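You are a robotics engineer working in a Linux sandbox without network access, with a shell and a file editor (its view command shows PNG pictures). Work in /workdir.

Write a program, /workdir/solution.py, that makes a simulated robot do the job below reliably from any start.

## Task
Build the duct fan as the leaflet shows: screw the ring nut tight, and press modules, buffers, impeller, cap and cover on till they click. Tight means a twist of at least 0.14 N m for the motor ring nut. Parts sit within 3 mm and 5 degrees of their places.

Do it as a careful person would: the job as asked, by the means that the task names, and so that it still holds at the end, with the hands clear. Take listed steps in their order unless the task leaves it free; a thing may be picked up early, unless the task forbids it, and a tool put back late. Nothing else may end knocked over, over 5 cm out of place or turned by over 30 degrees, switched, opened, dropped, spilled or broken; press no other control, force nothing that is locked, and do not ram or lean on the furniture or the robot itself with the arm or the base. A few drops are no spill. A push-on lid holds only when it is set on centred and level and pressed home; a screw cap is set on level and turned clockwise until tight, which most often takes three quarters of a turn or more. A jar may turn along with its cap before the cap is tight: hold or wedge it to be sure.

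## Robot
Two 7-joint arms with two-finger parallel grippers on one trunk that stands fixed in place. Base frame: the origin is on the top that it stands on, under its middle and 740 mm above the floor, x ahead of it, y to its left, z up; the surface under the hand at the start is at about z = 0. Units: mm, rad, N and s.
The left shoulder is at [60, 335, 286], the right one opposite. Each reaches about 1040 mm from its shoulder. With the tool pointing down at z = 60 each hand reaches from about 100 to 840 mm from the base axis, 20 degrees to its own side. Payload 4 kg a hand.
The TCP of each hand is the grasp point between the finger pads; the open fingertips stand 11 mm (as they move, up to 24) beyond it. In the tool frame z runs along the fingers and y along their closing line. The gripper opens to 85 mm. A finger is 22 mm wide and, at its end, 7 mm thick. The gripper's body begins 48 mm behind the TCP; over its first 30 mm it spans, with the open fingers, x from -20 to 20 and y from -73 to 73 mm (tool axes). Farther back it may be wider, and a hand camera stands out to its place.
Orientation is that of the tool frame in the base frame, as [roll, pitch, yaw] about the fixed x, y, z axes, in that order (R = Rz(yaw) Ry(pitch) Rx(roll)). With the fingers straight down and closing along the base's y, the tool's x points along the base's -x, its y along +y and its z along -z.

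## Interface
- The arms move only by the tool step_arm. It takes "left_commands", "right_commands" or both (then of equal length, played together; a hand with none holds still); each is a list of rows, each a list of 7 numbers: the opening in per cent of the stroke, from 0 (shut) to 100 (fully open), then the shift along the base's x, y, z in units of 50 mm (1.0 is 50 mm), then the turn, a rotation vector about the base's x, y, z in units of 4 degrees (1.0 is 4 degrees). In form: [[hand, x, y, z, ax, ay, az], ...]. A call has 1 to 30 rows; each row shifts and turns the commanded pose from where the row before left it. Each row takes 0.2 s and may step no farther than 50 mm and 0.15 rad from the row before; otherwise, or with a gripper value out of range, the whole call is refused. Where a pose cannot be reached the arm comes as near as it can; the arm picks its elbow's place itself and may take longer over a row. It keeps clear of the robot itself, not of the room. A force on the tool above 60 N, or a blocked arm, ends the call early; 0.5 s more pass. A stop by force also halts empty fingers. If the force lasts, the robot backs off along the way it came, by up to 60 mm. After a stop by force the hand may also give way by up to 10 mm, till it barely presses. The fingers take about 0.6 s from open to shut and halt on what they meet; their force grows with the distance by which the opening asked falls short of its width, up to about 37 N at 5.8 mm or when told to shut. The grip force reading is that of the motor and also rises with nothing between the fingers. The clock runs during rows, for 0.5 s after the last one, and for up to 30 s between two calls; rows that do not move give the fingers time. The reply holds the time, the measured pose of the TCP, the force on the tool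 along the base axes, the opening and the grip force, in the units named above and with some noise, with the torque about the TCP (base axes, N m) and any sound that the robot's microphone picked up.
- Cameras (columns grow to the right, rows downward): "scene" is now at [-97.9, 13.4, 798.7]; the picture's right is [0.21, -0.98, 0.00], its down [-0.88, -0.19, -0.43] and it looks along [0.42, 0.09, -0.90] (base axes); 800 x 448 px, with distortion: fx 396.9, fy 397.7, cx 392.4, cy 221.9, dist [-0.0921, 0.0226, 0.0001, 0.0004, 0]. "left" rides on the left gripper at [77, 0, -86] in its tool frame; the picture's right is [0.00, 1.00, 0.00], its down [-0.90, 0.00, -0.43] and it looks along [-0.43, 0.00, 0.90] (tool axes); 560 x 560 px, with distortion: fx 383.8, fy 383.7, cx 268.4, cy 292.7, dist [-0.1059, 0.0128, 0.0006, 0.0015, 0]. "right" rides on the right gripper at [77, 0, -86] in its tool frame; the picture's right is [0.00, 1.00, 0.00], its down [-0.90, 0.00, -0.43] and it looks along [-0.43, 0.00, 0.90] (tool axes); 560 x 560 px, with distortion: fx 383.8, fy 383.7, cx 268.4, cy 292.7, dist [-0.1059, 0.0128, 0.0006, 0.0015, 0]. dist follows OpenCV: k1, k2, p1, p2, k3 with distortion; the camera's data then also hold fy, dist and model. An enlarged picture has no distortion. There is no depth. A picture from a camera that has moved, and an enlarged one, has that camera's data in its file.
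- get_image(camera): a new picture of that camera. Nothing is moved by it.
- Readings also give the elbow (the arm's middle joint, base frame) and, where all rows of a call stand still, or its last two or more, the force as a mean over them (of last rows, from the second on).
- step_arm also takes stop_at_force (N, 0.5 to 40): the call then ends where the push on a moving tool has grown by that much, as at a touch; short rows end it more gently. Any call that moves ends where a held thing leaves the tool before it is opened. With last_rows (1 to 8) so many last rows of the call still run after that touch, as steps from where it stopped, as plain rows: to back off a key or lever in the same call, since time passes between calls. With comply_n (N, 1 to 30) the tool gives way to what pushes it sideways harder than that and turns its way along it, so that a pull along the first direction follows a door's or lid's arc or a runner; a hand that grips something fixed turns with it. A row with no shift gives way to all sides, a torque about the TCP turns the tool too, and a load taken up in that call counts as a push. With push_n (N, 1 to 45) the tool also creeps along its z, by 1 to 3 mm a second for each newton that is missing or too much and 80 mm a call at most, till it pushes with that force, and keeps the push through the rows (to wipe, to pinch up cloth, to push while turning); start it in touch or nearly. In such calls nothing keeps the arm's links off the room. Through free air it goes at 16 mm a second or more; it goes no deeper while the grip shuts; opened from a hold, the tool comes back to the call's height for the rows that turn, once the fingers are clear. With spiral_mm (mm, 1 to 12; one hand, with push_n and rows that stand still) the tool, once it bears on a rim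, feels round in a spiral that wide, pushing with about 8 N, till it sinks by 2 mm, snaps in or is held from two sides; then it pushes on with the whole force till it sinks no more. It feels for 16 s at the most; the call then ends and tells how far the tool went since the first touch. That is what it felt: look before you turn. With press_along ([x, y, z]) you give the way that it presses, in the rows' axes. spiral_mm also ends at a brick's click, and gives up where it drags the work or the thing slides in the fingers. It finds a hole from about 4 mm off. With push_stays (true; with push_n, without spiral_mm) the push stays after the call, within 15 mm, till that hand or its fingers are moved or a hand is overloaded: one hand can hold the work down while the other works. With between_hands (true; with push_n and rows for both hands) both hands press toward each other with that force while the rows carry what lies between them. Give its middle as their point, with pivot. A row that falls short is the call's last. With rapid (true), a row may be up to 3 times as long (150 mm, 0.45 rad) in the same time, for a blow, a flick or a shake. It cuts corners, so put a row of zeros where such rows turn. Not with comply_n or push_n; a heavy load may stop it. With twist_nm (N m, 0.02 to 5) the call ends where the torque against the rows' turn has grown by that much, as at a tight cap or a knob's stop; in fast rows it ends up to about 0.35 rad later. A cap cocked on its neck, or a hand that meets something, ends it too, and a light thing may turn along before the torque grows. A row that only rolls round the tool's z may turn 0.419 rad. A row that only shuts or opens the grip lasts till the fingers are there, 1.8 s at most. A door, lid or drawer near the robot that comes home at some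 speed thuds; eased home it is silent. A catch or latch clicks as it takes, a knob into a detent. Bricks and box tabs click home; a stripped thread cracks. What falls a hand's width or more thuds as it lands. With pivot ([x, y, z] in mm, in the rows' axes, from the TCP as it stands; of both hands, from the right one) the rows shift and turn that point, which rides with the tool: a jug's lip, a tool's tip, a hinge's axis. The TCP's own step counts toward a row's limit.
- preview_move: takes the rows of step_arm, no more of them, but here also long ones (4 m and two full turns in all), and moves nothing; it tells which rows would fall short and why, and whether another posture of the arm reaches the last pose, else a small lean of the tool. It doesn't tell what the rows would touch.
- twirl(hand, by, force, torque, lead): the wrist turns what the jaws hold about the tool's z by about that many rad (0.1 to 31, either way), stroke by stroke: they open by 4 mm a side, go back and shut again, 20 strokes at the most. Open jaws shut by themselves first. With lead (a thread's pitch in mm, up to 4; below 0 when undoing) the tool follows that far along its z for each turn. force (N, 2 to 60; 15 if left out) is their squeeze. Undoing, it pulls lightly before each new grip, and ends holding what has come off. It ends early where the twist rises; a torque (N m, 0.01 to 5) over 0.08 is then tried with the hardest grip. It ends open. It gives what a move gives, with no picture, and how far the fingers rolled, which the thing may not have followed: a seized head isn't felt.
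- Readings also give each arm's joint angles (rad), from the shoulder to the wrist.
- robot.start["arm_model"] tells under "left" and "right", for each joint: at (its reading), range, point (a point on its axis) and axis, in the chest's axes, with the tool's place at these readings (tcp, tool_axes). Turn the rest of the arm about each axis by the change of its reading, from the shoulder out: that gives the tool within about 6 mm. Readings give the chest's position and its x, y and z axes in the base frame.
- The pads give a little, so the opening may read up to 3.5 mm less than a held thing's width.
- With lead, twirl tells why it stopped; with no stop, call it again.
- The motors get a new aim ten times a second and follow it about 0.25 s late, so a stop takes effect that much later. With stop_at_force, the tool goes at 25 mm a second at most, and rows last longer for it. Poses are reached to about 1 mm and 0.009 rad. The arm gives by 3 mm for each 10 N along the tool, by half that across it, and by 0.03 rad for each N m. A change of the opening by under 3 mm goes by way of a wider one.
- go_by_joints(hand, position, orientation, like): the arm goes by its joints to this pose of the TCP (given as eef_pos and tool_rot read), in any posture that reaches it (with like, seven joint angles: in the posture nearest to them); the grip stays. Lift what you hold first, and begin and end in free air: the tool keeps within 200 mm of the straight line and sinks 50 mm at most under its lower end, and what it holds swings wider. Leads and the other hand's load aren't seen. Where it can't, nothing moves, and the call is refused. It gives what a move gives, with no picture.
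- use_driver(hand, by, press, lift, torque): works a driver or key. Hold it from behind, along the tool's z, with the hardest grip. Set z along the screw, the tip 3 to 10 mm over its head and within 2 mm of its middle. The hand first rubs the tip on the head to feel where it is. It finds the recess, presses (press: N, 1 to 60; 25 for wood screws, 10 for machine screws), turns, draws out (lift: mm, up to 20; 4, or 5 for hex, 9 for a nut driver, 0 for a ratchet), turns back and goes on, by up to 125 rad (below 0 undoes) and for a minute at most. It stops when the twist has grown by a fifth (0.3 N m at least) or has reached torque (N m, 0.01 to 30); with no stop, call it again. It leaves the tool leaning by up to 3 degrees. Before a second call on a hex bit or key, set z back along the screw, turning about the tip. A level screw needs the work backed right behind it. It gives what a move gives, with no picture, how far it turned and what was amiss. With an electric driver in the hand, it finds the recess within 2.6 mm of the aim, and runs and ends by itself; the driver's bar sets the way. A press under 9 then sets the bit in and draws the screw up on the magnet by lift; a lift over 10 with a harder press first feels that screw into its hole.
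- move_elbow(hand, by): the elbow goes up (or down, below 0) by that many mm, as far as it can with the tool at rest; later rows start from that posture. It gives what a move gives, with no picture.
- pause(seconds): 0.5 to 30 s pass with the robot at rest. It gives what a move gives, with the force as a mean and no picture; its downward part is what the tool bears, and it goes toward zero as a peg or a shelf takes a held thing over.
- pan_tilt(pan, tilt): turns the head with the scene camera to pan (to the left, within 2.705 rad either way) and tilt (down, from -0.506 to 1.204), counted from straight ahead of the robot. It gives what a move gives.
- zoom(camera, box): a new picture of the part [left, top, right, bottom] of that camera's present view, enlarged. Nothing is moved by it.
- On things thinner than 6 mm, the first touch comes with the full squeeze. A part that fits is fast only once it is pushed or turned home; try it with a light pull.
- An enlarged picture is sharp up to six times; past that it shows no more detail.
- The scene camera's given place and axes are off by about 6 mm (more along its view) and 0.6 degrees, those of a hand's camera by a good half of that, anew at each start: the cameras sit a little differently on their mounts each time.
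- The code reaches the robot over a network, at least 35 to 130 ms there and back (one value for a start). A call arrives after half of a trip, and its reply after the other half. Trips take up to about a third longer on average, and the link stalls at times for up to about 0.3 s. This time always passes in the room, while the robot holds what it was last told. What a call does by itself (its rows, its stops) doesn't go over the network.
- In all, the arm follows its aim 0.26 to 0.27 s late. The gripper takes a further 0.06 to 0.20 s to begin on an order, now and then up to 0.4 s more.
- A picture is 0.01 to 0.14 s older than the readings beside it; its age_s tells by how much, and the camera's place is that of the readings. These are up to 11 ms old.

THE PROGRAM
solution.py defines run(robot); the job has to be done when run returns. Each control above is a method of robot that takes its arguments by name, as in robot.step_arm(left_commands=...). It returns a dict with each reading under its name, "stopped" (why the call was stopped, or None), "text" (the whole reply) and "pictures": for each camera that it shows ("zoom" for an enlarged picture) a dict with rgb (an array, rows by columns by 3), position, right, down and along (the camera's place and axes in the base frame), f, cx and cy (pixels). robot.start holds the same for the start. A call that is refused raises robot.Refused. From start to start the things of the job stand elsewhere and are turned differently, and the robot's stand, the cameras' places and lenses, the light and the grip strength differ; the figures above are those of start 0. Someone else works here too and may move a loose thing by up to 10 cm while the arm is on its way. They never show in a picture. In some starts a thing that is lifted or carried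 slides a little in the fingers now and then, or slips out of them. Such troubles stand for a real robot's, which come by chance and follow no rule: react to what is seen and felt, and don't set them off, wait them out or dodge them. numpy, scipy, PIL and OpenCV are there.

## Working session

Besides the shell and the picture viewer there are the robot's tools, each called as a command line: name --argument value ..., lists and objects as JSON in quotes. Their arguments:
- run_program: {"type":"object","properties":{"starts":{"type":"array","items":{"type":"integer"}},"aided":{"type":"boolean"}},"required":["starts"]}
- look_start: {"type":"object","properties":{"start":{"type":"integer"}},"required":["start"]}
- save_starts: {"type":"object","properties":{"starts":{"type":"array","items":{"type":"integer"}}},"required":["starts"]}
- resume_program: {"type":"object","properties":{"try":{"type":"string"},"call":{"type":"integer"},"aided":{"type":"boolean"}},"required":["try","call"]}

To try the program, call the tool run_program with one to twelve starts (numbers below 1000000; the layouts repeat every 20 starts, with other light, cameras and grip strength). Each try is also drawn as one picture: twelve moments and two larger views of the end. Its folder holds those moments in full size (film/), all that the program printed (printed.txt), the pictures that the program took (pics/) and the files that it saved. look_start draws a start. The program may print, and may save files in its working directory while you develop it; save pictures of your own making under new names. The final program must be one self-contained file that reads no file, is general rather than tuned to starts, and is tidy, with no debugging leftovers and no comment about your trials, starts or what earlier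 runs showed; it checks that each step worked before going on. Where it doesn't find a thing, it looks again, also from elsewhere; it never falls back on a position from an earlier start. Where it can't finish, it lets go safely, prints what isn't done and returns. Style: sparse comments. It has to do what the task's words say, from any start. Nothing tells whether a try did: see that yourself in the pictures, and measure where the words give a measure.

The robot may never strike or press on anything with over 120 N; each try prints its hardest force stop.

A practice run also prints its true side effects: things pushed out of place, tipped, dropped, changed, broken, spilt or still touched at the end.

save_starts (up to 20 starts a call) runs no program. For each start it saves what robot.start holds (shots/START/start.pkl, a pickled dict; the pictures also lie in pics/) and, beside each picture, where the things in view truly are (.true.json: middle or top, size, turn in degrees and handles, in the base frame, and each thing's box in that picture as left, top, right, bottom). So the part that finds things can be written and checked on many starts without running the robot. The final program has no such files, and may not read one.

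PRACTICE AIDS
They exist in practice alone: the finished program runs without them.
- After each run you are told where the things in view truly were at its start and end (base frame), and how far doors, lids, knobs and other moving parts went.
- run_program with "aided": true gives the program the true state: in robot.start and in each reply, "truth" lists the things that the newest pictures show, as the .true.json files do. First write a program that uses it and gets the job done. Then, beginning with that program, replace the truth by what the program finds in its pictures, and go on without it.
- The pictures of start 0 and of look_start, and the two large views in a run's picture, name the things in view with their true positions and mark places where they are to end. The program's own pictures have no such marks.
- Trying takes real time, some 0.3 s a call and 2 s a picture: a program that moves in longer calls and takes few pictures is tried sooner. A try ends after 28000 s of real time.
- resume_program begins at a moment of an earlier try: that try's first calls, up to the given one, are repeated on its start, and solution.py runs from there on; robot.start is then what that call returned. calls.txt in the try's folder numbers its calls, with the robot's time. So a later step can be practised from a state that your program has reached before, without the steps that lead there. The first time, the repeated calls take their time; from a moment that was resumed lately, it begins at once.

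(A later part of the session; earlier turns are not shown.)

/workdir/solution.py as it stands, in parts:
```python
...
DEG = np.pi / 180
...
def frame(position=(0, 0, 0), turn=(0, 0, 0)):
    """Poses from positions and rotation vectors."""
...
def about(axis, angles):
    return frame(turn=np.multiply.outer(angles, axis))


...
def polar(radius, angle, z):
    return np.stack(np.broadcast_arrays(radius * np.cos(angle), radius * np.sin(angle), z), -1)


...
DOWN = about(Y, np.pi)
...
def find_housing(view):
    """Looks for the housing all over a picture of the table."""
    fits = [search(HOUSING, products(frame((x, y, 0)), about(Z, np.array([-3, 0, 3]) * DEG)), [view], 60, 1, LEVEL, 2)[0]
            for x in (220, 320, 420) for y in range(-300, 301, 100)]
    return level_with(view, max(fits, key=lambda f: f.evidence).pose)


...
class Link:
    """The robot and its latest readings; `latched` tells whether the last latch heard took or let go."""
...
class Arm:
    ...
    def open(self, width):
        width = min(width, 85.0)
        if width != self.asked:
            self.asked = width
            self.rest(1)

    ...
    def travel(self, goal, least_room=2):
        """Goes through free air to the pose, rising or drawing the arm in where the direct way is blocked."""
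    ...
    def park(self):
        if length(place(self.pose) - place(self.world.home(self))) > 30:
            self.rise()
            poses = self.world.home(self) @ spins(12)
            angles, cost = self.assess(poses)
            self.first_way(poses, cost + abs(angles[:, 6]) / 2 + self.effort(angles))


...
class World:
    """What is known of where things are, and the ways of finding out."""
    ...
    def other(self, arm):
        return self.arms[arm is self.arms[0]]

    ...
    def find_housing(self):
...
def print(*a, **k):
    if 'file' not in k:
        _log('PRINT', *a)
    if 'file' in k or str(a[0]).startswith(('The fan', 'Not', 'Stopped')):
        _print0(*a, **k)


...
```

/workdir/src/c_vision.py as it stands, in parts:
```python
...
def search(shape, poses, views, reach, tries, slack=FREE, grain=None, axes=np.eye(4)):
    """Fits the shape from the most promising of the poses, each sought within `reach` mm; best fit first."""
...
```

run_program --starts '[41,113,101,115,108,114,118,119]' --aided true

```text
start 41: the program ran to its end; ended at 1348 s after 669 calls; force stops 0; side effects: none; picture: runs/036_start41/film.png
truly, at the start (base frame, mm): fan motor middle [521.0, 110.0, 49.0], turned -58.0 degrees; air guide ring middle [491.0, -9.0, 28.0], turned -91.0 degrees; motor ring nut middle [260.0, -140.0, 16.0], turned -90.0 degrees; timer module middle [174.0, -234.0, 9.0], turned -3.0 degrees; humidity module middle [427.0, -303.0, 21.0], turned 135.0 degrees; terminal block middle [388.0, -396.0, 21.0], turned -179.0 degrees; rubber buffer middle [267.0, -200.0, 17.0], turned -168.0 degrees; rubber buffer middle [177.0, -300.0, 8.0], turned 68.0 degrees; rubber buffer middle [566.0, -375.0, 8.0], turned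 66.0 degrees; fan impeller middle [483.0, -209.0, 21.0], turned -63.0 degrees; shaft cap middle [412.0, -124.0, 17.0], turned 174.0 degrees; fan grille cover middle [412.0, 367.0, 45.0], turned 170.0 degrees; fan housing middle [325.0, 25.0, 44.0], turned -90.0 degrees; duct fan work board middle [375.0, 25.0, 34.0], turned -90.0 degrees; duct fan leaflet middle [680.0, 52.0, 133.0], turned -91.0 degrees
truly, at the end (base frame, mm): fan motor middle [325.0, 25.0, 72.0], turned -58.0 degrees; air guide ring middle [325.0, 24.0, 87.0], turned -61.0 degrees; motor ring nut middle [325.0, 25.0, 72.0], turned -179.0 degrees; timer module middle [325.0, 92.0, 80.0], turned 90.0 degrees; humidity module middle [325.0, -42.0, 80.0], turned 90.0 degrees; terminal block middle [392.0, 25.0, 80.0], turned -90.0 degrees; rubber buffer middle [391.0, 91.0, 76.0], turned -162.0 degrees; fan impeller middle [325.0, 25.0, 92.0], turned 11.0 degrees; shaft cap middle [325.0, 25.0, 112.0], turned -137.0 degrees; fan grille cover middle [325.0, 25.0, 104.0], turned 90.0 degrees
The fan is built.
calls 669 pics 114 cpu 134 MB 390

start 113: the program ran to its end; ended at 980 s after 479 calls; force stops 0; side effects: none; picture: runs/036_start113/film.png
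truly, at the start (base frame, mm): fan motor middle [172.0, -255.0, 44.0], turned 77.0 degrees; air guide ring middle [475.0, 195.0, 28.0], turned -90.0 degrees; motor ring nut middle [452.0, 103.0, 16.0], turned -177.0 degrees; timer module middle [262.0, -342.0, 21.0], turned 143.0 degrees; humidity module middle [204.0, -8.0, 21.0], turned 23.0 degrees; terminal block middle [547.0, -306.0, 21.0], turned 144.0 degrees; rubber buffer middle [476.0, -132.0, 17.0], turned -145.0 degrees; rubber buffer middle [424.0, -95.0, 17.0], turned 74.0 degrees; rubber buffer middle [199.0, -336.0, 17.0], turned -45.0 degrees; rubber buffer middle [353.0, -361.0, 17.0], turned 162.0 degrees; fan impeller middle [443.0, -404.0, 21.0], turned 88.0 degrees; shaft cap middle [239.0, 148.0, 17.0], turned -63.0 degrees; fan grille cover middle [324.0, 409.0, 45.0], turned 69.0 degrees; fan housing middle [325.0, 25.0, 44.0], turned -90.0 degrees; duct fan leaflet middle [673.0, 4.0, 133.0], turned -91.0 degrees; duct fan work board middle [375.0, 25.0, 34.0], turned -90.0 degrees
truly, at the end (base frame, mm): air guide ring middle [327.0, 26.0, 87.0], turned -90.0 degrees; motor ring nut middle [326.0, 26.0, 72.0], turned 173.0 degrees; timer module middle [326.0, 93.0, 80.0], turned 90.0 degrees; humidity module middle [326.0, -41.0, 80.0], turned 90.0 degrees; terminal block middle [393.0, 26.0, 80.0], turned -90.0 degrees; rubber buffer middle [392.0, -40.0, 76.0], turned -128.0 degrees; rubber buffer middle [260.0, 92.0, 76.0], turned 110.0 degrees; rubber buffer middle [392.0, 92.0, 76.0], turned -65.0 degrees; rubber buffer middle [260.0, -40.0, 76.0], turned -154.0 degrees; fan impeller middle [326.0, 26.0, 92.0], turned 166.0 degrees; shaft cap middle [326.0, 26.0, 112.0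], turned -79.0 degrees; fan grille cover middle [326.0, 26.0, 104.0], turned 0.0 degrees
The fan is built.
calls 479 pics 100 cpu 98 MB 392

start 101: the program ran to its end; ended at 1146 s after 551 calls; force stops 0; side effects: none; picture: runs/036_start101/film.png
truly, at the start (base frame, mm): fan motor middle [521.0, 110.0, 49.0], turned -58.0 degrees; air guide ring middle [491.0, -9.0, 28.0], turned -91.0 degrees; motor ring nut middle [260.0, -140.0, 16.0], turned -90.0 degrees; timer module middle [174.0, -234.0, 9.0], turned -3.0 degrees; humidity module middle [427.0, -303.0, 21.0], turned 135.0 degrees; terminal block middle [388.0, -396.0, 21.0], turned -179.0 degrees; rubber buffer middle [267.0, -200.0, 17.0], turned -168.0 degrees; rubber buffer middle [98.0, 11.0, 8.0], turned 47.0 degrees; rubber buffer middle [177.0, -300.0, 8.0], turned 68.0 degrees; rubber buffer middle [566.0, -375.0, 8.0], turned 66.0 degrees; fan impeller middle [483.0, -209.0, 21.0], turned -63.0 degrees; shaft cap middle [412.0, -124.0, 17.0], turned 174.0 degrees; fan grille cover middle [412.0, 367.0, 45.0], turned 170.0 degrees; fan housing middle [325.0, 25.0, 44.0], turned -90.0 degrees; duct fan work board middle [375.0, 25.0, 34.0], turned -90.0 degrees; duct fan leaflet middle [680.0, 52.0, 133.0], turned -91.0 degrees
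truly, at the end (base frame, mm): fan motor middle [325.0, 25.0, 72.0], turned -103.0 degrees; air guide ring middle [325.0, 25.0, 87.0], turned -91.0 degrees; motor ring nut middle [325.0, 25.0, 72.0], turned -167.0 degrees; timer module middle [325.0, 92.0, 80.0], turned 90.0 degrees; humidity module middle [325.0, -42.0, 80.0], turned 90.0 degrees; terminal block middle [392.0, 25.0, 80.0], turned -90.0 degrees; rubber buffer middle [391.0, 91.0, 76.0], turned -169.0 degrees; rubber buffer middle [259.0, 91.0, 76.0], turned 80.0 degrees; rubber buffer middle [259.0, -41.0, 76.0], turned 111.0 degrees; fan impeller middle [325.0, 25.0, 92.0], turned -37.0 degrees; shaft cap middle [325.0, 25.0, 112.0], turned -155.0 degrees; fan grille cover middle [325.0, 25.0, 104.0], turned 90.0 degrees
The fan is built.
calls 551 pics 105 cpu 109 MB 394

start 115: the program ran to its end; ended at 988 s after 501 calls; force stops 0; side effects: none; picture: runs/036_start115/film.png
truly, at the start (base frame, mm): fan motor middle [68.0, -79.0, 40.0], turned 172.0 degrees; air guide ring middle [440.0, 145.0, 28.0], turned -174.0 degrees; motor ring nut middle [249.0, -255.0, 16.0], turned 10.0 degrees; timer module middle [266.0, -378.0, 21.0], turned 167.0 degrees; humidity module middle [322.0, -512.0, 21.0], turned -21.0 degrees; terminal block middle [539.0, -493.0, 12.0], turned -24.0 degrees; rubber buffer middle [404.0, -532.0, 17.0], turned 36.0 degrees; rubber buffer middle [212.0, -361.0, 17.0], turned -21.0 degrees; rubber buffer middle [312.0, -350.0, 17.0], turned 129.0 degrees; fan impeller middle [424.0, -340.0, 21.0], turned -131.0 degrees; shaft cap middle [488.0, -121.0, 17.0], turned 124.0 degrees; fan grille cover middle [157.0, 154.0, 45.0],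 turned 67.0 degrees; duct fan leaflet middle [627.0, -161.0, 133.0], turned -91.0 degrees; fan housing middle [275.0, -125.0, 44.0], turned -90.0 degrees; duct fan work board middle [325.0, -125.0, 34.0], turned -90.0 degrees
truly, at the end (base frame, mm): air guide ring middle [274.0, -125.0, 87.0], turned 171.0 degrees; motor ring nut middle [274.0, -125.0, 72.0], turned -67.0 degrees; timer module middle [274.0, -58.0, 80.0], turned -90.0 degrees; humidity module middle [274.0, -192.0, 80.0], turned 90.0 degrees; terminal block middle [341.0, -125.0, 80.0], turned 90.0 degrees; rubber buffer middle [208.0, -59.0, 76.0], turned 10.0 degrees; rubber buffer middle [208.0, -191.0, 76.0], turned 142.0 degrees; fan impeller middle [274.0, -125.0, 92.0], turned -130.0 degrees; shaft cap middle [274.0, -125.0, 112.0], turned 123.0 degrees; fan grille cover middle [274.0, -125.0, 104.0], turned 0.0 degrees
The fan is built.
calls 501 pics 102 cpu 79 MB 383

start 108: the program ran to its end; ended at 1194 s after 614 calls; force stops 0; side effects: none; picture: runs/036_start108/film.png
truly, at the start (base frame, mm): fan motor middle [473.0, 219.0, 49.0], turned -64.0 degrees; air guide ring middle [490.0, 315.0, 28.0], turned -179.0 degrees; motor ring nut middle [284.0, 261.0, 16.0], turned 107.0 degrees; timer module middle [173.0, 157.0, 16.0], turned 99.0 degrees; humidity module middle [276.0, -255.0, 21.0], turned -52.0 degrees; terminal block middle [226.0, -285.0, 21.0], turned -112.0 degrees; rubber buffer middle [208.0, -139.0, 17.0], turned -88.0 degrees; rubber buffer middle [80.0, -97.0, 8.0], turned -179.0 degrees; rubber buffer middle [184.0, -158.0, 8.0], turned -90.0 degrees; rubber buffer middle [494.0, -296.0, 17.0], turned -105.0 degrees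; fan impeller middle [489.0, -183.0, 21.0], turned -92.0 degrees; shaft cap middle [141.0, 86.0, 8.0], turned 41.0 degrees; fan grille cover middle [236.0, 443.0, 45.0], turned 30.0 degrees; fan housing middle [325.0, 125.0, 44.0], turned -90.0 degrees; duct fan work board middle [375.0, 125.0, 34.0], turned -90.0 degrees; duct fan leaflet middle [676.0, 123.0, 133.0], turned -91.0 degrees
truly, at the end (base frame, mm): fan motor middle [326.0, 125.0, 72.0], turned -111.0 degrees; air guide ring middle [326.0, 125.0, 87.0], turned -178.0 degrees; motor ring nut middle [326.0, 125.0, 72.0], turned 163.0 degrees; timer module middle [326.0, 192.0, 80.0], turned 90.0 degrees; humidity module middle [326.0, 58.0, 80.0], turned -90.0 degrees; terminal block middle [393.0, 125.0, 80.0], turned -90.0 degrees; fan impeller middle [326.0, 125.0, 92.0], turned -94.0 degrees; fan grille cover middle [326.0, 125.0, 104.0], turned 0.0 degrees
The fan is built.
calls 614 pics 119 cpu 102 MB 391

start 114: the program ran to its end; ended at 1075 s after 444 calls; force stops 0; side effects: none; picture: runs/036_start114/film.png
truly, at the start (base frame, mm): fan motor middle [416.0, -433.0, 49.0], turned 168.0 degrees; air guide ring middle [454.0, 147.0, 28.0], turned -72.0 degrees; motor ring nut middle [335.0, 111.0, 16.0], turned -94.0 degrees; timer module middle [500.0, -103.0, 21.0], turned 80.0 degrees; humidity module middle [399.0, -245.0, 21.0], turned 10.0 degrees; terminal block middle [329.0, -272.0, 21.0], turned 37.0 degrees; rubber buffer middle [73.0, -238.0, 8.0], turned -160.0 degrees; rubber buffer middle [205.0, -258.0, 17.0], turned 143.0 degrees; rubber buffer middle [407.0, -185.0, 17.0], turned -14.0 degrees; rubber buffer middle [261.0,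 -325.0, 17.0], turned -9.0 degrees; fan impeller middle [475.0, -205.0, 21.0], turned -90.0 degrees; shaft cap middle [234.0, 204.0, 17.0], turned 12.0 degrees; fan grille cover middle [337.0, 325.0, 45.0], turned 89.0 degrees; duct fan leaflet middle [675.0, -34.0, 133.0], turned -88.0 degrees; fan housing middle [325.0, -25.0, 44.0], turned -90.0 degrees; duct fan work board middle [375.0, -25.0, 34.0], turned -90.0 degrees
truly, at the end (base frame, mm): fan motor middle [324.0, -24.0, 72.0], turned 168.0 degrees; air guide ring middle [454.0, 147.0, 28.0], turned -72.0 degrees; motor ring nut middle [324.0, -24.0, 72.0], turned 146.0 degrees; timer module middle [324.0, 43.0, 80.0], turned 90.0 degrees; humidity module middle [324.0, -91.0, 80.0], turned 90.0 degrees; terminal block middle [391.0, -24.0, 80.0], turned 90.0 degrees; rubber buffer middle [114.0, -313.0, 8.0], turned -151.0 degrees; rubber buffer middle [258.0, 42.0, 76.0], turned -157.0 degrees; rubber buffer middle [407.0, -185.0, 17.0], turned -14.0 degrees; rubber buffer middle [261.0, -325.0, 17.0], turned -9.0 degrees; fan impeller middle [475.0, -205.0, 21.0], turned -90.0 degrees; shaft cap middle [234.0, 204.0, 17.0], turned 12.0 degrees; fan grille cover middle [337.0, 325.0, 45.0], turned 89.0 degrees
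Stopped: the rubber buffer could not be fitted.
Not fitted: rubber buffer, impeller, shaft cap, air guide ring, cover
calls 444 pics 60 cpu 293 MB 392

start 118: the program ran to its end; ended at 1124 s after 584 calls; force stops 0; side effects: none; picture: runs/036_start118/film.png
truly, at the start (base frame, mm): fan motor middle [479.0, -14.0, 49.0], turned -34.0 degrees; air guide ring middle [293.0, 130.0, 28.0], turned 173.0 degrees; motor ring nut middle [451.0, -100.0, 16.0], turned -106.0 degrees; timer module middle [295.0, -154.0, 21.0], turned -10.0 degrees; humidity module middle [328.0, -230.0, 21.0], turned -55.0 degrees; terminal block middle [338.0, -423.0, 21.0], turned -155.0 degrees; rubber buffer middle [227.0, -450.0, 17.0], turned -37.0 degrees; rubber buffer middle [502.0, -440.0, 17.0], turned -90.0 degrees; rubber buffer middle [131.0, -333.0, 8.0], turned 87.0 degrees; rubber buffer middle [256.0, -221.0, 17.0], turned -15.0 degrees; fan impeller middle [403.0, -318.0, 21.0], turned -166.0 degrees; shaft cap middle [194.0, 167.0, 17.0], turned -103.0 degrees; fan grille cover middle [316.0, 313.0, 45.0], turned -74.0 degrees; fan housing middle [275.0, -25.0, 44.0], turned -90.0 degrees; duct fan work board middle [325.0, -25.0, 34.0], turned -90.0 degrees; duct fan leaflet middle [620.0, -25.0, 133.0], turned -90.0 degrees
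truly, at the end (base frame, mm): fan motor middle [274.0, -24.0, 72.0], turned -35.0 degrees; air guide ring middle [274.0, -24.0, 87.0], turned -172.0 degrees; motor ring nut middle [275.0, -25.0, 72.0], turned -176.0 degrees; timer module middle [274.0, 42.0, 80.0], turned 90.0 degrees; humidity module middle [275.0, -92.0, 80.0], turned -90.0 degrees; terminal block middle [342.0, -24.0, 80.0], turned -90.0 degrees; rubber buffer middle [208.0, 41.0, 76.0], turned -83.0 degrees; rubber buffer middle [340.0, 41.0, 76.0], turned 24.0 degrees; rubber buffer middle [341.0, -91.0, 76.0], turned 30.0 degrees; fan impeller middle [274.0, -24.0, 92.0], turned -160.0 degrees; shaft cap middle [274.0, -24.0, 112.0], turned -133.0 degrees; fan grille cover middle [275.0, -25.0, 104.0], turned -180.0 degrees
The fan is built.
calls 584 pics 108 cpu 96 MB 382

start 119: the program ran to its end; ended at 1015 s after 517 calls; force stops 0; side effects: none; picture: runs/036_start119/film.png
truly, at the start (base frame, mm): fan motor middle [486.0, 109.0, 49.0], turned -119.0 degrees; air guide ring middle [267.0, 196.0, 28.0], turned -3.0 degrees; motor ring nut middle [512.0, 6.0, 16.0], turned 119.0 degrees; timer module middle [294.0, -290.0, 21.0], turned -108.0 degrees; humidity module middle [410.0, -448.0, 9.0], turned 14.0 degrees; terminal block middle [535.0, -242.0, 21.0], turned -122.0 degrees; rubber buffer middle [242.0, -289.0, 17.0], turned 28.0 degrees; rubber buffer middle [463.0, -149.0, 17.0], turned -168.0 degrees; rubber buffer middle [427.0, -149.0, 17.0], turned -3.0 degrees; rubber buffer middle [155.0, -263.0, 8.0], turned -180.0 degrees; fan impeller middle [580.0, -333.0, 17.0], turned 159.0 degrees; shaft cap middle [162.0, 47.0, 8.0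], turned 64.0 degrees; fan grille cover middle [274.0, 416.0, 45.0], turned -82.0 degrees; fan housing middle [325.0, 25.0, 44.0], turned -90.0 degrees; duct fan work board middle [375.0, 25.0, 34.0], turned -90.0 degrees; duct fan leaflet middle [675.0, 34.0, 133.0], turned -91.0 degrees
truly, at the end (base frame, mm): fan motor middle [325.0, 26.0, 72.0], turned -112.0 degrees; air guide ring middle [325.0, 26.0, 87.0], turned -3.0 degrees; motor ring nut middle [324.0, 26.0, 72.0], turned -11.0 degrees; timer module middle [324.0, 93.0, 80.0], turned -90.0 degrees; humidity module middle [324.0, -41.0, 80.0], turned -90.0 degrees; terminal block middle [391.0, 26.0, 80.0], turned -90.0 degrees; rubber buffer middle [390.0, 92.0, 76.0], turned 12.0 degrees; rubber buffer middle [258.0, 92.0, 76.0], turned 29.0 degrees; rubber buffer middle [390.0, -40.0, 76.0], turned 89.0 degrees; rubber buffer middle [258.0, -40.0, 76.0], turned -134.0 degrees; fan impeller middle [325.0, 26.0, 92.0], turned -167.0 degrees; fan grille cover middle [324.0, 26.0, 104.0], turned -90.0 degrees
The fan is built.
calls 517 pics 102 cpu 101 MB 332
```

```bash
cd /workdir/runs/036_start114; grep -E 'PRINT|leant|REFUSED|housing False|OVERVIEW|TAKE|taken|inspected|FIT_ONE|PUT_AS|STOP|= load' log.txt | awk '/FIT_ONE.*buffer/{f=1} f' | cut -c1-250
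```

```text
[ 191 t= 434.8 cpu=   39] FIT_ONE ============================== rubber buffer MB 392
[ 199 t= 452.6 cpu=   39] = inspected True left rubber buffer sup 0.75 ev 119 d036_inspect_rubber_buffer mid [  72.81 -236.6     7.9 ] lean 0.0 err [-0.19  1.4  -0.1 ] true tilt 0
[ 201 t= 454.6 cpu=   40]    REFUSED go_by_joints {'hand': 'left', 'position': '[  80. -233.  140.]'} go_by_joints was refused: it found no way there; nothing moved
[ 202 t= 457.9 cpu=   41] TAKE rubber buffer left cost 7.6 width 18 opening 34 tool lean 32 held lean 32 [-6.36  0.   29.23]
[ 204 t= 463.0 cpu=   41] = taken sup 0.04 ev -30 d037_take_rubber_buffer
[ 204 t= 463.0 cpu=   41] PRINT Trying again: the rubber buffer is no longer where it was.
[ 211 t= 472.1 cpu=   42] = inspected False left rubber buffer sup 0.01 ev -77 d038_inspect_rubber_buffer mid [  72.81 -236.6     7.9 ] lean 0.0 err [-41.19  76.4   -0.1 ] true tilt 0
[ 211 t= 472.1 cpu=   42] OVERVIEW 
[ 227 t= 495.0 cpu=   44] = inspected True left rubber buffer sup 0.75 ev 121 d039_inspect_rubber_buffer mid [ 114.59 -311.69    7.9 ] lean 0.0 err [ 0.59  1.31 -0.1 ] true tilt 0
[ 229 t= 499.5 cpu=   46]    REFUSED go_by_joints {'hand': 'left', 'position': '[ 127. -305.  140.]'} go_by_joints was refused: it found no way there; nothing moved
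[ 230 t= 499.5 cpu=   48]    REFUSED go_by_joints {'hand': 'left', 'position': '[ 128. -308.  140.]'} go_by_joints was refused: it found no way there; nothing moved
[ 231 t= 499.5 cpu=   50]    REFUSED go_by_joints {'hand': 'left', 'position': '[ 129. -304.  139.]'} go_by_joints was refused: it found no way there; nothing moved
[ 233 t= 510.5 cpu=   54]    REFUSED go_by_joints {'hand': 'left', 'position': '[ 130. -307.  139.]'} go_by_joints was refused: it found no way there; nothing moved
[ 234 t= 510.5 cpu=   57]    REFUSED go_by_joints {'hand': 'left', 'position': '[ 128. -308.  140.]'} go_by_joints was refused: it found no way there; nothing moved
[ 241 t= 525.2 cpu=   57] = inspected True right rubber buffer sup 0.80 ev 136 d040_inspect_rubber_buffer mid [ 205.63 -257.76   16.9 ] lean 0.0 err [ 0.63  0.24 -0.1 ] true tilt 0
[ 243 t= 534.4 cpu=   58] TAKE rubber buffer left cost 1.1 width 18 opening 34 tool lean 0 held lean 0 [ 0.    0.   31.05]
[ 248 t= 543.0 cpu=   58] = taken sup 0.73 ev 59 d041_take_rubber_buffer
[ 250 t= 544.6 cpu=   58] = load rubber buffer sup 0.63 ev 30 d042_load_rubber_buffer in tool [-0.35  0.6  30.7 ] 0.0 alt 0.63/0.69 [-1.12 -0.03  1.85] 2.2 mid [ 204.56 -255.99  123.59] lean 0.2 err [-0.44  2.01 -0.41] true tilt 0
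[ 253 t= 550.5 cpu=   58] = load rubber buffer sup 0.69 ev 35 d043_load_rubber_buffer in tool [-0.34  0.65 30.7 ] 0.0 alt 0.69/0.71 [-0.96 -0.06  1.61] 2.2 mid [258.72  42.55 101.99] lean 0.2 err [-1.28  0.55 -1.01] true tilt 0
[ 256 t= 555.1 cpu=   59]     step_arm left {'stop_at_force': 4, 'rows': '12 open 0 d [  0.     0.   -17.93] r [-0.  0.  0.]'} -> pos [259.9  41.  108.8] F [0.5 0.5 0.3] Tz -0.05 open 16.4 q3/7 0.003 -0.176 STOP  6 (left hand): touch 
[ 257 t= 559.3 cpu=   59]     step_arm left {'push_n': 10, 'spiral_mm': 3, 'rows': '6 open 0 d [0. 0. 0.] r [0. 0. 0.]'} -> pos [257.4  42.5  97.9] F [ 0.1 -1.1  0.3] Tz 0.01 open 16.4 q3/7 0.0 -0.182 STOP  6 (left hand): it sank and bears again, or 
[ 261 t= 561.6 cpu=   59] FIT_ONE ============================== rubber buffer MB 392
[ 267 t= 570.1 cpu=   60] = inspected True left rubber buffer sup 0.73 ev 115 d047_inspect_rubber_buffer mid [ 114.34 -311.82    7.9 ] lean 0.0 err [ 0.34  1.18 -0.1 ] true tilt 0
[ 270 t= 576.2 cpu=   61]    REFUSED go_by_joints {'hand': 'left', 'position': '[ 126. -305.  140.]'} go_by_joints was refused: it found no way there; nothing moved
[ 271 t= 576.2 cpu=   63]    REFUSED go_by_joints {'hand': 'left', 'position': '[ 128. -308.  140.]'} go_by_joints was refused: it found no way there; nothing moved
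[ 272 t= 576.2 cpu=   65]    REFUSED go_by_joints {'hand': 'left', 'position': '[ 128. -304.  139.]'} go_by_joints was refused: it found no way there; nothing moved
[ 273 t= 576.2 cpu=   67]    REFUSED go_by_joints {'hand': 'left', 'position': '[ 130. -308.  139.]'} go_by_joints was refused: it found no way there; nothing moved
[ 274 t= 576.2 cpu=   70]    REFUSED go_by_joints {'hand': 'left', 'position': '[ 126. -305.  140.]'} go_by_joints was refused: it found no way there; nothing moved
[ 277 t= 592.6 cpu=   72]    REFUSED go_by_joints {'hand': 'right', 'position': '[ 128. -304.  139.]'} go_by_joints was refused: it found no way there; nothing moved
[ 277 t= 592.6 cpu=   72] PRINT Trying again: there is no way to take hold of the rubber buffer.
[ 284 t= 606.1 cpu=   72] = inspected True left rubber buffer sup 0.76 ev 126 d048_inspect_rubber_buffer mid [ 113.96 -311.84    7.9 ] lean 0.0 err [-0.04  1.16 -0.1 ] true tilt 0
[ 286 t= 614.2 cpu=   76]    REFUSED go_by_joints {'hand': 'left', 'position': '[ 128. -304.  139.]'} go_by_joints was refused: it found no way there; nothing moved
[ 288 t= 621.3 cpu=   81]    REFUSED go_by_joints {'hand': 'left', 'position': '[ 128. -308.  140.]'} go_by_joints was refused: it found no way there; nothing moved
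[ 289 t= 621.3 cpu=   86]    REFUSED go_by_joints {'hand': 'left', 'position': '[ 128. -304.  139.]'} go_by_joints was refused: it found no way there; nothing moved
[ 289 t= 621.3 cpu=   86] PRINT Trying again: there is no way to take hold of the rubber buffer.
[ 296 t= 642.6 cpu=   86] = inspected True left rubber buffer sup 0.76 ev 125 d049_inspect_rubber_buffer mid [ 114.27 -311.81    7.9 ] lean 0.0 err [ 0.27  1.19 -0.1 ] true tilt 0
[ 298 t= 649.6 cpu=   89]    REFUSED go_by_joints {'hand': 'right', 'position': '[ 128. -304.  139.]'} go_by_joints was refused: it found no way there; nothing moved
[ 299 t= 649.6 cpu=   91]    REFUSED go_by_joints {'hand': 'left', 'position': '[ 132. -302.  136.]'} go_by_joints was refused: it found no way there; nothing moved
[ 300 t= 649.6 cpu=   94]    REFUSED go_by_joints {'hand': 'left', 'position': '[ 126. -305.  140.]'} go_by_joints was refused: it found no way there; nothing moved
[ 301 t= 649.6 cpu=   96]    REFUSED go_by_joints {'hand': 'right', 'position': '[ 130. -308.  139.]'} go_by_joints was refused: it found no way there; nothing moved
[ 302 t= 649.6 cpu=   98]    REFUSED go_by_joints {'hand': 'left', 'position': '[ 134. -307.  136.]'} go_by_joints was refused: it found no way there; nothing moved
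[ 302 t= 649.6 cpu=  100] PRINT Trying again: there is no way to take hold of the rubber buffer.
[ 309 t= 675.5 cpu=  101] = inspected True left rubber buffer sup 0.76 ev 127 d050_inspect_rubber_buffer mid [ 114.05 -311.87    7.9 ] lean 0.0 err [ 0.05  1.13 -0.1 ] true tilt 0
[ 311 t= 682.3 cpu=  103]    REFUSED go_by_joints {'hand': 'right', 'position': '[ 128. -304.  139.]'} go_by_joints was refused: it found no way there; nothing moved
[ 312 t= 682.3 cpu=  105]    REFUSED go_by_joints {'hand': 'left', 'position': '[ 128. -304.  139.]'} go_by_joints was refused: it found no way there; nothing moved
[ 313 t= 682.3 cpu=  108]    REFUSED go_by_joints {'hand': 'left', 'position': '[ 128. -308.  140.]'} go_by_joints was refused: it found no way there; nothing moved
[ 314 t= 682.3 cpu=  111]    REFUSED go_by_joints {'hand': 'left', 'position': '[ 128. -304.  139.]'} go_by_joints was refused: it found no way there; nothing moved
[ 314 t= 682.3 cpu=  116] PRINT Trying again: there is no way to take hold of the rubber buffer.
[ 321 t= 710.0 cpu=  117] = inspected True left rubber buffer sup 0.76 ev 125 d051_inspect_rubber_buffer mid [ 114.08 -311.79    7.9 ] lean 0.0 err [ 0.08  1.21 -0.1 ] true tilt 0
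[ 323 t= 715.1 cpu=  119]    REFUSED go_by_joints {'hand': 'left', 'position': '[ 126. -305.  140.]'} go_by_joints was refused: it found no way there; nothing moved
[ 324 t= 715.1 cpu=  122]    REFUSED go_by_joints {'hand': 'left', 'position': '[ 131. -302.  136.]'} go_by_joints was refused: it found no way there; nothing moved
[ 326 t= 725.5 cpu=  125]    REFUSED go_by_joints {'hand': 'right', 'position': '[ 128. -304.  139.]'} go_by_joints was refused: it found no way there; nothing moved
[ 327 t= 725.5 cpu=  130]    REFUSED go_by_joints {'hand': 'left', 'position': '[ 133. -307.  136.]'} go_by_joints was refused: it found no way there; nothing moved
[ 327 t= 725.5 cpu=  132] PRINT Trying again: there is no way to take hold of the rubber buffer.
[ 334 t= 746.8 cpu=  133] = inspected True left rubber buffer sup 0.76 ev 126 d052_inspect_rubber_buffer mid [ 114.16 -311.74    7.9 ] lean 0.0 err [ 0.16  1.26 -0.1 ] true tilt 0
[ 336 t= 753.7 cpu=  135]    REFUSED go_by_joints {'hand': 'left', 'position': '[ 128. -308.  140.]'} go_by_joints was refused: it found no way there; nothing moved
[ 337 t= 753.7 cpu=  138]    REFUSED go_by_joints {'hand': 'left', 'position': '[ 128. -304.  139.]'} go_by_joints was refused: it found no way there; nothing moved
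[ 339 t= 763.3 cpu=  140]    REFUSED go_by_joints {'hand': 'right', 'position': '[ 128. -304.  139.]'} go_by_joints was refused: it found no way there; nothing moved
[ 340 t= 763.3 cpu=  143]    REFUSED go_by_joints {'hand': 'left', 'position': '[ 128. -304.  139.]'} go_by_joints was refused: it found no way there; nothing moved
[ 340 t= 763.3 cpu=  148] PRINT Trying again: there is no way to take hold of the rubber buffer.
[ 347 t= 784.7 cpu=  149] = inspected True left rubber buffer sup 0.76 ev 126 d053_inspect_rubber_buffer mid [ 114.28 -311.91    7.9 ] lean 0.0 err [ 0.28  1.09 -0.1 ] true tilt 0
[ 349 t= 789.9 cpu=  151]    REFUSED go_by_joints {'hand': 'left', 'position': '[ 126. -305.  140.]'} go_by_joints was refused: it found no way there; nothing moved
[ 350 t= 789.9 cpu=  153]    REFUSED go_by_joints {'hand': 'left', 'position': '[ 132. -302.  136.]'} go_by_joints was refused: it found no way there; nothing moved
[ 352 t= 802.5 cpu=  159]    REFUSED go_by_joints {'hand': 'right', 'position': '[ 128. -304.  139.]'} go_by_joints was refused: it found no way there; nothing moved
[ 353 t= 802.5 cpu=  162]    REFUSED go_by_joints {'hand': 'left', 'position': '[ 134. -307.  136.]'} go_by_joints was refused: it found no way there; nothing moved
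[ 354 t= 802.5 cpu=  165]    REFUSED go_by_joints {'hand': 'left', 'position': '[ 128. -308.  140.]'} go_by_joints was refused: it found no way there; nothing moved
[ 354 t= 802.5 cpu=  165] PRINT Trying again: there is no way to take hold of the rubber buffer.
[ 361 t= 822.3 cpu=  165] = inspected True left rubber buffer sup 0.77 ev 128 d054_inspect_rubber_buffer mid [ 114.02 -311.55    7.9 ] lean 0.0 err [ 0.02  1.45 -0.1 ] true tilt 0
[ 363 t= 829.7 cpu=  171]    REFUSED go_by_joints {'hand': 'left', 'position': '[ 128. -303.  139.]'} go_by_joints was refused: it found no way there; nothing moved
[ 364 t= 829.7 cpu=  173]    REFUSED go_by_joints {'hand': 'left', 'position': '[ 128. -303.  139.]'} go_by_joints was refused: it found no way there; nothing moved
[ 365 t= 829.7 cpu=  176]    REFUSED go_by_joints {'hand': 'right', 'position': '[ 128. -303.  139.]'} go_by_joints was refused: it found no way there; nothing moved
[ 366 t= 829.7 cpu=  182]    REFUSED go_by_joints {'hand': 'left', 'position': '[ 126. -305.  140.]'} go_by_joints was refused: it found no way there; nothing moved
[ 366 t= 829.7 cpu=  182] PRINT Trying again: there is no way to take hold of the rubber buffer.
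[ 373 t= 857.5 cpu=  182] = inspected True left rubber buffer sup 0.70 ev 110 d055_inspect_rubber_buffer mid [ 114.27 -311.61    7.9 ] lean 0.0 err [ 0.27  1.39 -0.1 ] true tilt 0
[ 375 t= 864.4 cpu=  185]    REFUSED go_by_joints {'hand': 'left', 'position': '[ 130. -307.  139.]'} go_by_joints was refused: it found no way there; nothing moved
[ 377 t= 872.1 cpu=  188]    REFUSED go_by_joints {'hand': 'right', 'position': '[ 130. -307.  139.]'} go_by_joints was refused: it found no way there; nothing moved
[ 378 t= 872.1 cpu=  191]    REFUSED go_by_joints {'hand': 'left', 'position': '[ 132. -302.  136.]'} go_by_joints was refused: it found no way there; nothing moved
[ 379 t= 872.1 cpu=  193]    REFUSED go_by_joints {'hand': 'left', 'position': '[ 128. -308.  140.]'} go_by_joints was refused: it found no way there; nothing moved
[ 380 t= 872.1 cpu=  196]    REFUSED go_by_joints {'hand': 'left', 'position': '[ 134. -306.  136.]'} go_by_joints was refused: it found no way there; nothing moved
[ 381 t= 872.1 cpu=  199]    REFUSED go_by_joints {'hand': 'right', 'position': '[ 128. -303.  139.]'} go_by_joints was refused: it found no way there; nothing moved
[ 381 t= 872.1 cpu=  199] PRINT Trying again: there is no way to take hold of the rubber buffer.
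[ 388 t= 896.6 cpu=  199] = inspected True left rubber buffer sup 0.75 ev 124 d056_inspect_rubber_buffer mid [ 114.42 -311.57    7.9 ] lean 0.0 err [ 0.42  1.43 -0.1 ] true tilt 0
[ 390 t= 917.3 cpu=  217]    REFUSED go_by_joints {'hand': 'left', 'position': '[ 129. -303.  139.]'} go_by_joints was refused: it found no way there; nothing moved
[ 390 t= 917.3 cpu=  217] PRINT Trying again: there is no way to take hold of the rubber buffer.
[ 398 t= 930.5 cpu=  218] = inspected True left rubber buffer sup 0.74 ev 120 d057_inspect_rubber_buffer mid [ 114.33 -311.7     7.9 ] lean 0.0 err [ 0.33  1.3  -0.1 ] true tilt 0
[ 400 t= 938.5 cpu=  221]    REFUSED go_by_joints {'hand': 'right', 'position': '[ 130. -307.  139.]'} go_by_joints was refused: it found no way there; nothing moved
[ 401 t= 938.5 cpu=  224]    REFUSED go_by_joints {'hand': 'left', 'position': '[ 130. -307.  139.]'} go_by_joints was refused: it found no way there; nothing moved
[ 402 t= 938.5 cpu=  227]    REFUSED go_by_joints {'hand': 'right', 'position': '[ 128. -304.  139.]'} go_by_joints was refused: it found no way there; nothing moved
[ 403 t= 938.5 cpu=  231]    REFUSED go_by_joints {'hand': 'left', 'position': '[ 130. -307.  139.]'} go_by_joints was refused: it found no way there; nothing moved
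[ 404 t= 938.5 cpu=  233]    REFUSED go_by_joints {'hand': 'left', 'position': '[ 132. -302.  136.]'} go_by_joints was refused: it found no way there; nothing moved
[ 405 t= 938.5 cpu=  237]    REFUSED go_by_joints {'hand': 'right', 'position': '[ 130. -307.  139.]'} go_by_joints was refused: it found no way there; nothing moved
[ 405 t= 938.5 cpu=  237] PRINT Trying again: there is no way to take hold of the rubber buffer.
[ 412 t= 968.4 cpu=  237] = inspected True left rubber buffer sup 0.75 ev 123 d058_inspect_rubber_buffer mid [ 114.26 -311.77    7.9 ] lean 0.0 err [ 0.26  1.23 -0.1 ] true tilt 0
[ 414 t= 976.2 cpu=  241]    REFUSED go_by_joints {'hand': 'left', 'position': '[ 128. -308.  140.]'} go_by_joints was refused: it found no way there; nothing moved
[ 415 t= 976.2 cpu=  244]    REFUSED go_by_joints {'hand': 'left', 'position': '[ 134. -307.  136.]'} go_by_joints was refused: it found no way there; nothing moved
[ 417 t= 986.5 cpu=  246]    REFUSED go_by_joints {'hand': 'right', 'position': '[ 128. -304.  139.]'} go_by_joints was refused: it found no way there; nothing moved
[ 418 t= 986.5 cpu=  253]    REFUSED go_by_joints {'hand': 'left', 'position': '[ 128. -304.  139.]'} go_by_joints was refused: it found no way there; nothing moved
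[ 419 t= 986.5 cpu=  256]    REFUSED go_by_joints {'hand': 'right', 'position': '[ 130. -308.  139.]'} go_by_joints was refused: it found no way there; nothing moved
[ 419 t= 986.5 cpu=  256] PRINT Trying again: there is no way to take hold of the rubber buffer.
[ 426 t=1009.3 cpu=  256] = inspected True left rubber buffer sup 0.77 ev 129 d059_inspect_rubber_buffer mid [ 114.27 -311.9     7.9 ] lean 0.0 err [ 0.27  1.1  -0.1 ] true tilt 0
[ 428 t=1016.6 cpu=  259]    REFUSED go_by_joints {'hand': 'left', 'position': '[ 128. -308.  140.]'} go_by_joints was refused: it found no way there; nothing moved
[ 429 t=1016.6 cpu=  269]    REFUSED go_by_joints {'hand': 'left', 'position': '[ 132. -302.  136.]'} go_by_joints was refused: it found no way there; nothing moved
[ 431 t=1033.8 cpu=  272]    REFUSED go_by_joints {'hand': 'right', 'position': '[ 128. -304.  139.]'} go_by_joints was refused: it found no way there; nothing moved
[ 432 t=1033.8 cpu=  275]    REFUSED go_by_joints {'hand': 'left', 'position': '[ 134. -307.  136.]'} go_by_joints was refused: it found no way there; nothing moved
[ 432 t=1033.8 cpu=  275] PRINT Trying again: there is no way to take hold of the rubber buffer.
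[ 439 t=1050.8 cpu=  275] = inspected True left rubber buffer sup 0.75 ev 123 d060_inspect_rubber_buffer mid [ 114.1  -311.82    7.9 ] lean 0.0 err [ 0.1   1.18 -0.1 ] true tilt 0
[ 441 t=1057.6 cpu=  278]    REFUSED go_by_joints {'hand': 'left', 'position': '[ 128. -308.  140.]'} go_by_joints was refused: it found no way there; nothing moved
[ 443 t=1065.0 cpu=  288]    REFUSED go_by_joints {'hand': 'left', 'position': '[ 128. -304.  139.]'} go_by_joints was refused: it found no way there; nothing moved
[ 444 t=1065.0 cpu=  291]    REFUSED go_by_joints {'hand': 'right', 'position': '[ 128. -304.  139.]'} go_by_joints was refused: it found no way there; nothing moved
[ 444 t=1065.0 cpu=  293] PRINT Trying again: there is no way to take hold of the rubber buffer.
[ 444 t=1065.0 cpu=  293] PRINT Stopped: the rubber buffer could not be fitted.
[ 444 t=1065.0 cpu=  293] PRINT Not fitted: rubber buffer, impeller, shaft cap, air guide ring, cover
```

```bash
cd /workdir; cat > dev/exp_base.py <<'E'


def run(robot):
    np.set_printoptions(precision=2, suppress=True, linewidth=200)
    log = open('log.txt', 'w')
    link = Link(robot); w = World(link); w.find_housing()
    first = True
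    for arm in w.arms:
        w.other(arm).park()
        arm.open(26)
        for name, base, az in ('rbase', np.array([60., -335, 0]), 23), ('rbase', np.array([60., -335, 0]), 80), ('mast', np.array([0., 0, 0]), -50):
            out = polar(1, az * DEG, 0)
            for tilt in 0, 30, 45, 60, 68:
                for flip in 0, 1:
                    if tilt and flip: continue
                    R = about(np.cross(Z, out), tilt * DEG) @ about(Z, az * DEG + np.pi * (1 - flip)) @ DOWN
                    pose = frame(base + 170 * out + 150 * Z) @ R
                    try:
                        arm.travel(pose)
                    except Trouble as e:
                        print(arm.side, name, az, tilt, flip, 'no travel', e, file=log, flush=True); continue
                    for down in 0, 130:
                        rows = [[26 / .85, 0, 0, -down / 50, 0, 0, 0]] + [[26 / .85, *(-out * 4 / 50), 0, 0, 0]] * 29
                        r = robot.preview_move(**{arm.side + '_commands': np.array(rows).tolist()})
                        print(arm.side, name, az, tilt, flip, 'camz %.2f' % R[2, 0], 'down', down, r['text'][:400].replace('\n', ' | '), [k for k in r] if first else '', file=log, flush=True)
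                        first = False
E
cat src/[a-z]_*.py dev/exp_base.py > solution.py
```

```text
(no output)
```

run_program --starts '[114]' --aided true

```text
start 114: the program ran to its end; ended at 142 s after 80 calls; force stops 0; side effects: none; picture: runs/037_start114/film.png
truly, at the start (base frame, mm): fan motor middle [416.0, -433.0, 49.0], turned 168.0 degrees; air guide ring middle [454.0, 147.0, 28.0], turned -72.0 degrees; motor ring nut middle [335.0, 111.0, 16.0], turned -94.0 degrees; timer module middle [500.0, -103.0, 21.0], turned 80.0 degrees; humidity module middle [399.0, -245.0, 21.0], turned 10.0 degrees; terminal block middle [329.0, -272.0, 21.0], turned 37.0 degrees; rubber buffer middle [73.0, -238.0, 8.0], turned -160.0 degrees; rubber buffer middle [205.0, -258.0, 17.0], turned 143.0 degrees; rubber buffer middle [407.0, -185.0, 17.0], turned -14.0 degrees; rubber buffer middle [261.0, -325.0, 17.0], turned -9.0 degrees; fan impeller middle [475.0, -205.0, 21.0], turned -90.0 degrees; shaft cap middle [234.0, 204.0, 17.0], turned 12.0 degrees; fan grille cover middle [337.0, 325.0, 45.0], turned 89.0 degrees; duct fan leaflet middle [675.0, -34.0, 133.0], turned -88.0 degrees; fan housing middle [325.0, -25.0, 44.0], turned -90.0 degrees; duct fan work board middle [375.0, -25.0, 34.0], turned -90.0 degrees
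truly, at the end (base frame, mm): fan motor middle [416.0, -433.0, 49.0], turned 168.0 degrees; air guide ring middle [454.0, 147.0, 28.0], turned -72.0 degrees; motor ring nut middle [335.0, 111.0, 16.0], turned -94.0 degrees; timer module middle [500.0, -103.0, 21.0], turned 80.0 degrees; humidity module middle [399.0, -245.0, 21.0], turned 10.0 degrees; rubber buffer middle [73.0, -238.0, 8.0], turned -160.0 degrees; rubber buffer middle [205.0, -258.0, 17.0], turned 143.0 degrees; rubber buffer middle [407.0, -185.0, 17.0], turned -14.0 degrees; rubber buffer middle [261.0, -325.0, 17.0], turned -9.0 degrees; fan impeller middle [475.0, -205.0, 21.0], turned -90.0 degrees; shaft cap middle [234.0, 204.0, 17.0], turned 12.0 degrees; fan grille cover middle [337.0, 325.0, 45.0], turned 89.0 degrees; fan housing middle [325.0, -25.0, 44.0], turned -90.0 degrees; duct fan work board middle [375.0, -25.0, 34.0], turned -90.0 degrees
```

```bash
cd /workdir; cut -c1-330 runs/037_start114/log.txt | head -12; wc -l runs/037_start114/log.txt
```

```text
left rbase 23 0 0 camz -0.00 down 0 left hand would fall short: row 15, 16, 17, 18, 19, 20, 21, 22, 23, 24, 25, 26, 27, 28, 29, 30 (row 15: the arm would meet the other arm; short by 3.0 mm and 0.0 rad; no clear posture reaches the last pose from here) ['stopped', 'text', 'left hand would fall short', 'truth', 'pictures']
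left rbase 23 0 0 camz -0.00 down 130 left hand would fall short: row 17, 18, 19, 20, 21, 22, 23, 24, 25, 26, 27, 28, 29, 30 (row 17: the arm would meet the other arm; short by 7.0 mm and 0.0 rad; no clear posture reaches the last pose from here) 
left rbase 23 0 1 camz -0.00 down 0 left hand would fall short: row 5, 6, 7, 8, 9, 10, 11, 12, 13, 14, 15, 16, 17, 18, 19, 20, 21, 22, 23, 24, 25, 26, 27, 28, 29, 30 (row 5: the arm would meet the other arm; short by 4.0 mm and 0.0 rad; no clear posture reaches the last pose from here) 
left rbase 23 0 1 camz -0.00 down 130 left hand would fall short: row 6, 7, 8, 9, 10, 11, 12, 13, 14, 15, 16, 17, 18, 19, 20, 21, 22, 23, 24, 25, 26, 27, 28, 29, 30 (row 6: the arm would meet the robot's body; short by 6.0 mm and 0.0 rad; no clear posture reaches the last pose from here) 
left rbase 23 30 0 camz -0.50 down 0 left hand would fall short: row 25, 26, 27, 28, 29, 30 (row 25: the arm would meet the robot's body; short by 4.0 mm and 0.0 rad; no clear posture reaches the last pose from here) 
left rbase 23 30 0 camz -0.50 down 130 left hand would fall short: row 29, 30 (row 29: the arm would meet the robot's body; short by 7.0 mm and 0.0 rad; no clear posture reaches the last pose from here) 
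left rbase 23 45 0 camz -0.71 down 0 left hand would fall short: row 24, 25, 26, 27, 28, 29, 30 (row 24: the arm would meet the robot's body; short by 4.0 mm and 0.0 rad; no clear posture reaches the last pose from here) 
left rbase 23 45 0 camz -0.71 down 130 left hand would fall short: row 29, 30 (row 29: the arm would meet the robot's body; short by 3.0 mm and 0.0 rad; no clear posture reaches the last pose from here) 
left rbase 23 60 0 camz -0.87 down 0 left hand would fall short: row 24, 25, 26, 27, 28, 29, 30 (row 24: the arm would meet the robot's body; short by 4.0 mm and 0.0 rad; no clear posture reaches the last pose from here) 
left rbase 23 60 0 camz -0.87 down 130 left hand would fall short: row 30 (row 30: the arm would meet the robot's body; short by 6.0 mm and 0.0 rad; no clear posture reaches the last pose from here; it does with the tool turned by [-0.209, 0.489, 0.0] rad about the base axes) 
left rbase 23 68 0 camz -0.93 down 0 left hand would fall short: row 24, 25, 26, 27, 28, 29, 30 (row 24: the arm would meet the robot's body; short by 4.0 mm and 0.0 rad; no clear posture reaches the last pose from here) 
left rbase 23 68 0 camz -0.93 down 130 left hand would fall short: row 30 (row 30: the arm would meet the robot's body; short by 4.0 mm and 0.0 rad; no clear posture reaches the last pose from here) 
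59 runs/037_start114/log.txt
```

```bash
cd /workdir; python3 - <<'E'
import re
for l in open('runs/037_start114/log.txt'):
    m=re.search(r"\(row (\d+): ([^;]*); short by ([\d.]+)",l)
    h=l.split('hand')[0].rsplit(' ',2)[0] if 'camz' in l else l.strip()
    print(' '.join(l.split()[:9]), (170-4*(int(m[1])-1)+float(m[3]), m[2][14:]) if m else l[40:110].strip())
E
```

```text
left rbase 23 0 0 camz -0.00 down 0 (117.0, 'meet the other arm')
left rbase 23 0 0 camz -0.00 down 130 (113.0, 'meet the other arm')
left rbase 23 0 1 camz -0.00 down 0 (158.0, 'meet the other arm')
left rbase 23 0 1 camz -0.00 down 130 (156.0, "meet the robot's body")
left rbase 23 30 0 camz -0.50 down 0 (78.0, "meet the robot's body")
left rbase 23 30 0 camz -0.50 down 130 (65.0, "meet the robot's body")
left rbase 23 45 0 camz -0.71 down 0 (82.0, "meet the robot's body")
left rbase 23 45 0 camz -0.71 down 130 (61.0, "meet the robot's body")
left rbase 23 60 0 camz -0.87 down 0 (82.0, "meet the robot's body")
left rbase 23 60 0 camz -0.87 down 130 (60.0, "meet the robot's body")
left rbase 23 68 0 camz -0.93 down 0 (82.0, "meet the robot's body")
left rbase 23 68 0 camz -0.93 down 130 (58.0, "meet the robot's body")
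left rbase 80 0 0 no travel there is free way
left rbase 80 0 1 camz -0.00 down 0 (162.0, 'meet the other arm')
left rbase 80 0 1 camz -0.00 down 130 (154.0, "meet the robot's body")
left rbase 80 30 0 camz -0.50 down 0 (77.0, "meet the robot's body")
left rbase 80 30 0 camz -0.50 down 130 (61.0, "meet the robot's body")
left rbase 80 45 0 camz -0.71 down 0 (78.0, "meet the robot's body")
left rbase 80 45 0 camz -0.71 down 130 (58.0, "meet the robot's body")
left rbase 80 60 0 no travel there is free way
left rbase 80 68 0 no travel there is free way
left mast -50 0 0 camz -0.00 down 0 y row is in reach
left mast -50 0 0 camz -0.00 down 130 (83.0, "meet the robot's body")
left mast -50 0 1 camz -0.00 down 0 (78.0, "meet the robot's body")
left mast -50 0 1 camz -0.00 down 130 (116.0, "meet the robot's body")
left mast -50 30 0 camz -0.50 down 0 ry row is in reach
left mast -50 30 0 camz -0.50 down 130 (62.0, "meet the robot's body")
left mast -50 45 0 camz -0.71 down 0 ry row is in reach
left mast -50 45 0 camz -0.71 down 130 (62.0, "meet the robot's body")
left mast -50 60 0 no travel there is free way
left mast -50 68 0 no travel there is free way
right rbase 23 0 0 no travel there is free way
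right rbase 23 0 1 no travel there is free way
right rbase 23 30 0 camz -0.50 down 0 (78.0, "meet the robot's body")
right rbase 23 30 0 camz -0.50 down 130 (82.0, ' end (1 is at the shoulder)')
right rbase 23 45 0 camz -0.71 down 0 (82.0, "meet the robot's body")
right rbase 23 45 0 camz -0.71 down 130 (61.0, "meet the robot's body")
right rbase 23 60 0 camz -0.87 down 0 (82.0, "meet the robot's body")
right rbase 23 60 0 camz -0.87 down 130 (59.0, "meet the robot's body")
right rbase 23 68 0 camz -0.93 down 0 (82.0, "meet the robot's body")
right rbase 23 68 0 camz -0.93 down 130 (58.0, "meet the robot's body")
right rbase 80 0 0 no travel there is free way
right rbase 80 0 1 no travel there is free way
right rbase 80 30 0 camz -0.50 down 0 (77.0, "meet the robot's body")
right rbase 80 30 0 camz -0.50 down 130 (83.0, ' end (1 is at the shoulder)')
right rbase 80 45 0 camz -0.71 down 0 (78.0, "meet the robot's body")
right rbase 80 45 0 camz -0.71 down 130 (58.0, "meet the robot's body")
right rbase 80 60 0 camz -0.87 down 0 (82.0, "meet the robot's body")
right rbase 80 60 0 camz -0.87 down 130 every row is in reach
right rbase 80 68 0 camz -0.93 down 0 (82.0, "meet the robot's body")
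right rbase 80 68 0 camz -0.93 down 130 every row is in reach
right mast -50 0 0 camz -0.00 down 0 ry row is in reach
right mast -50 0 0 camz -0.00 down 130 (236.0, 'its end (1 is at the shoulder)')
right mast -50 0 1 camz -0.00 down 0 (78.0, "meet the robot's body")
right mast -50 0 1 camz -0.00 down 130 (243.0, ' end (1 is at the shoulder)')
right mast -50 30 0 no travel there is o free way
right mast -50 45 0 no travel there is o free way
right mast -50 60 0 no travel there is o free way
right mast -50 68 0 no travel there is o free way
```

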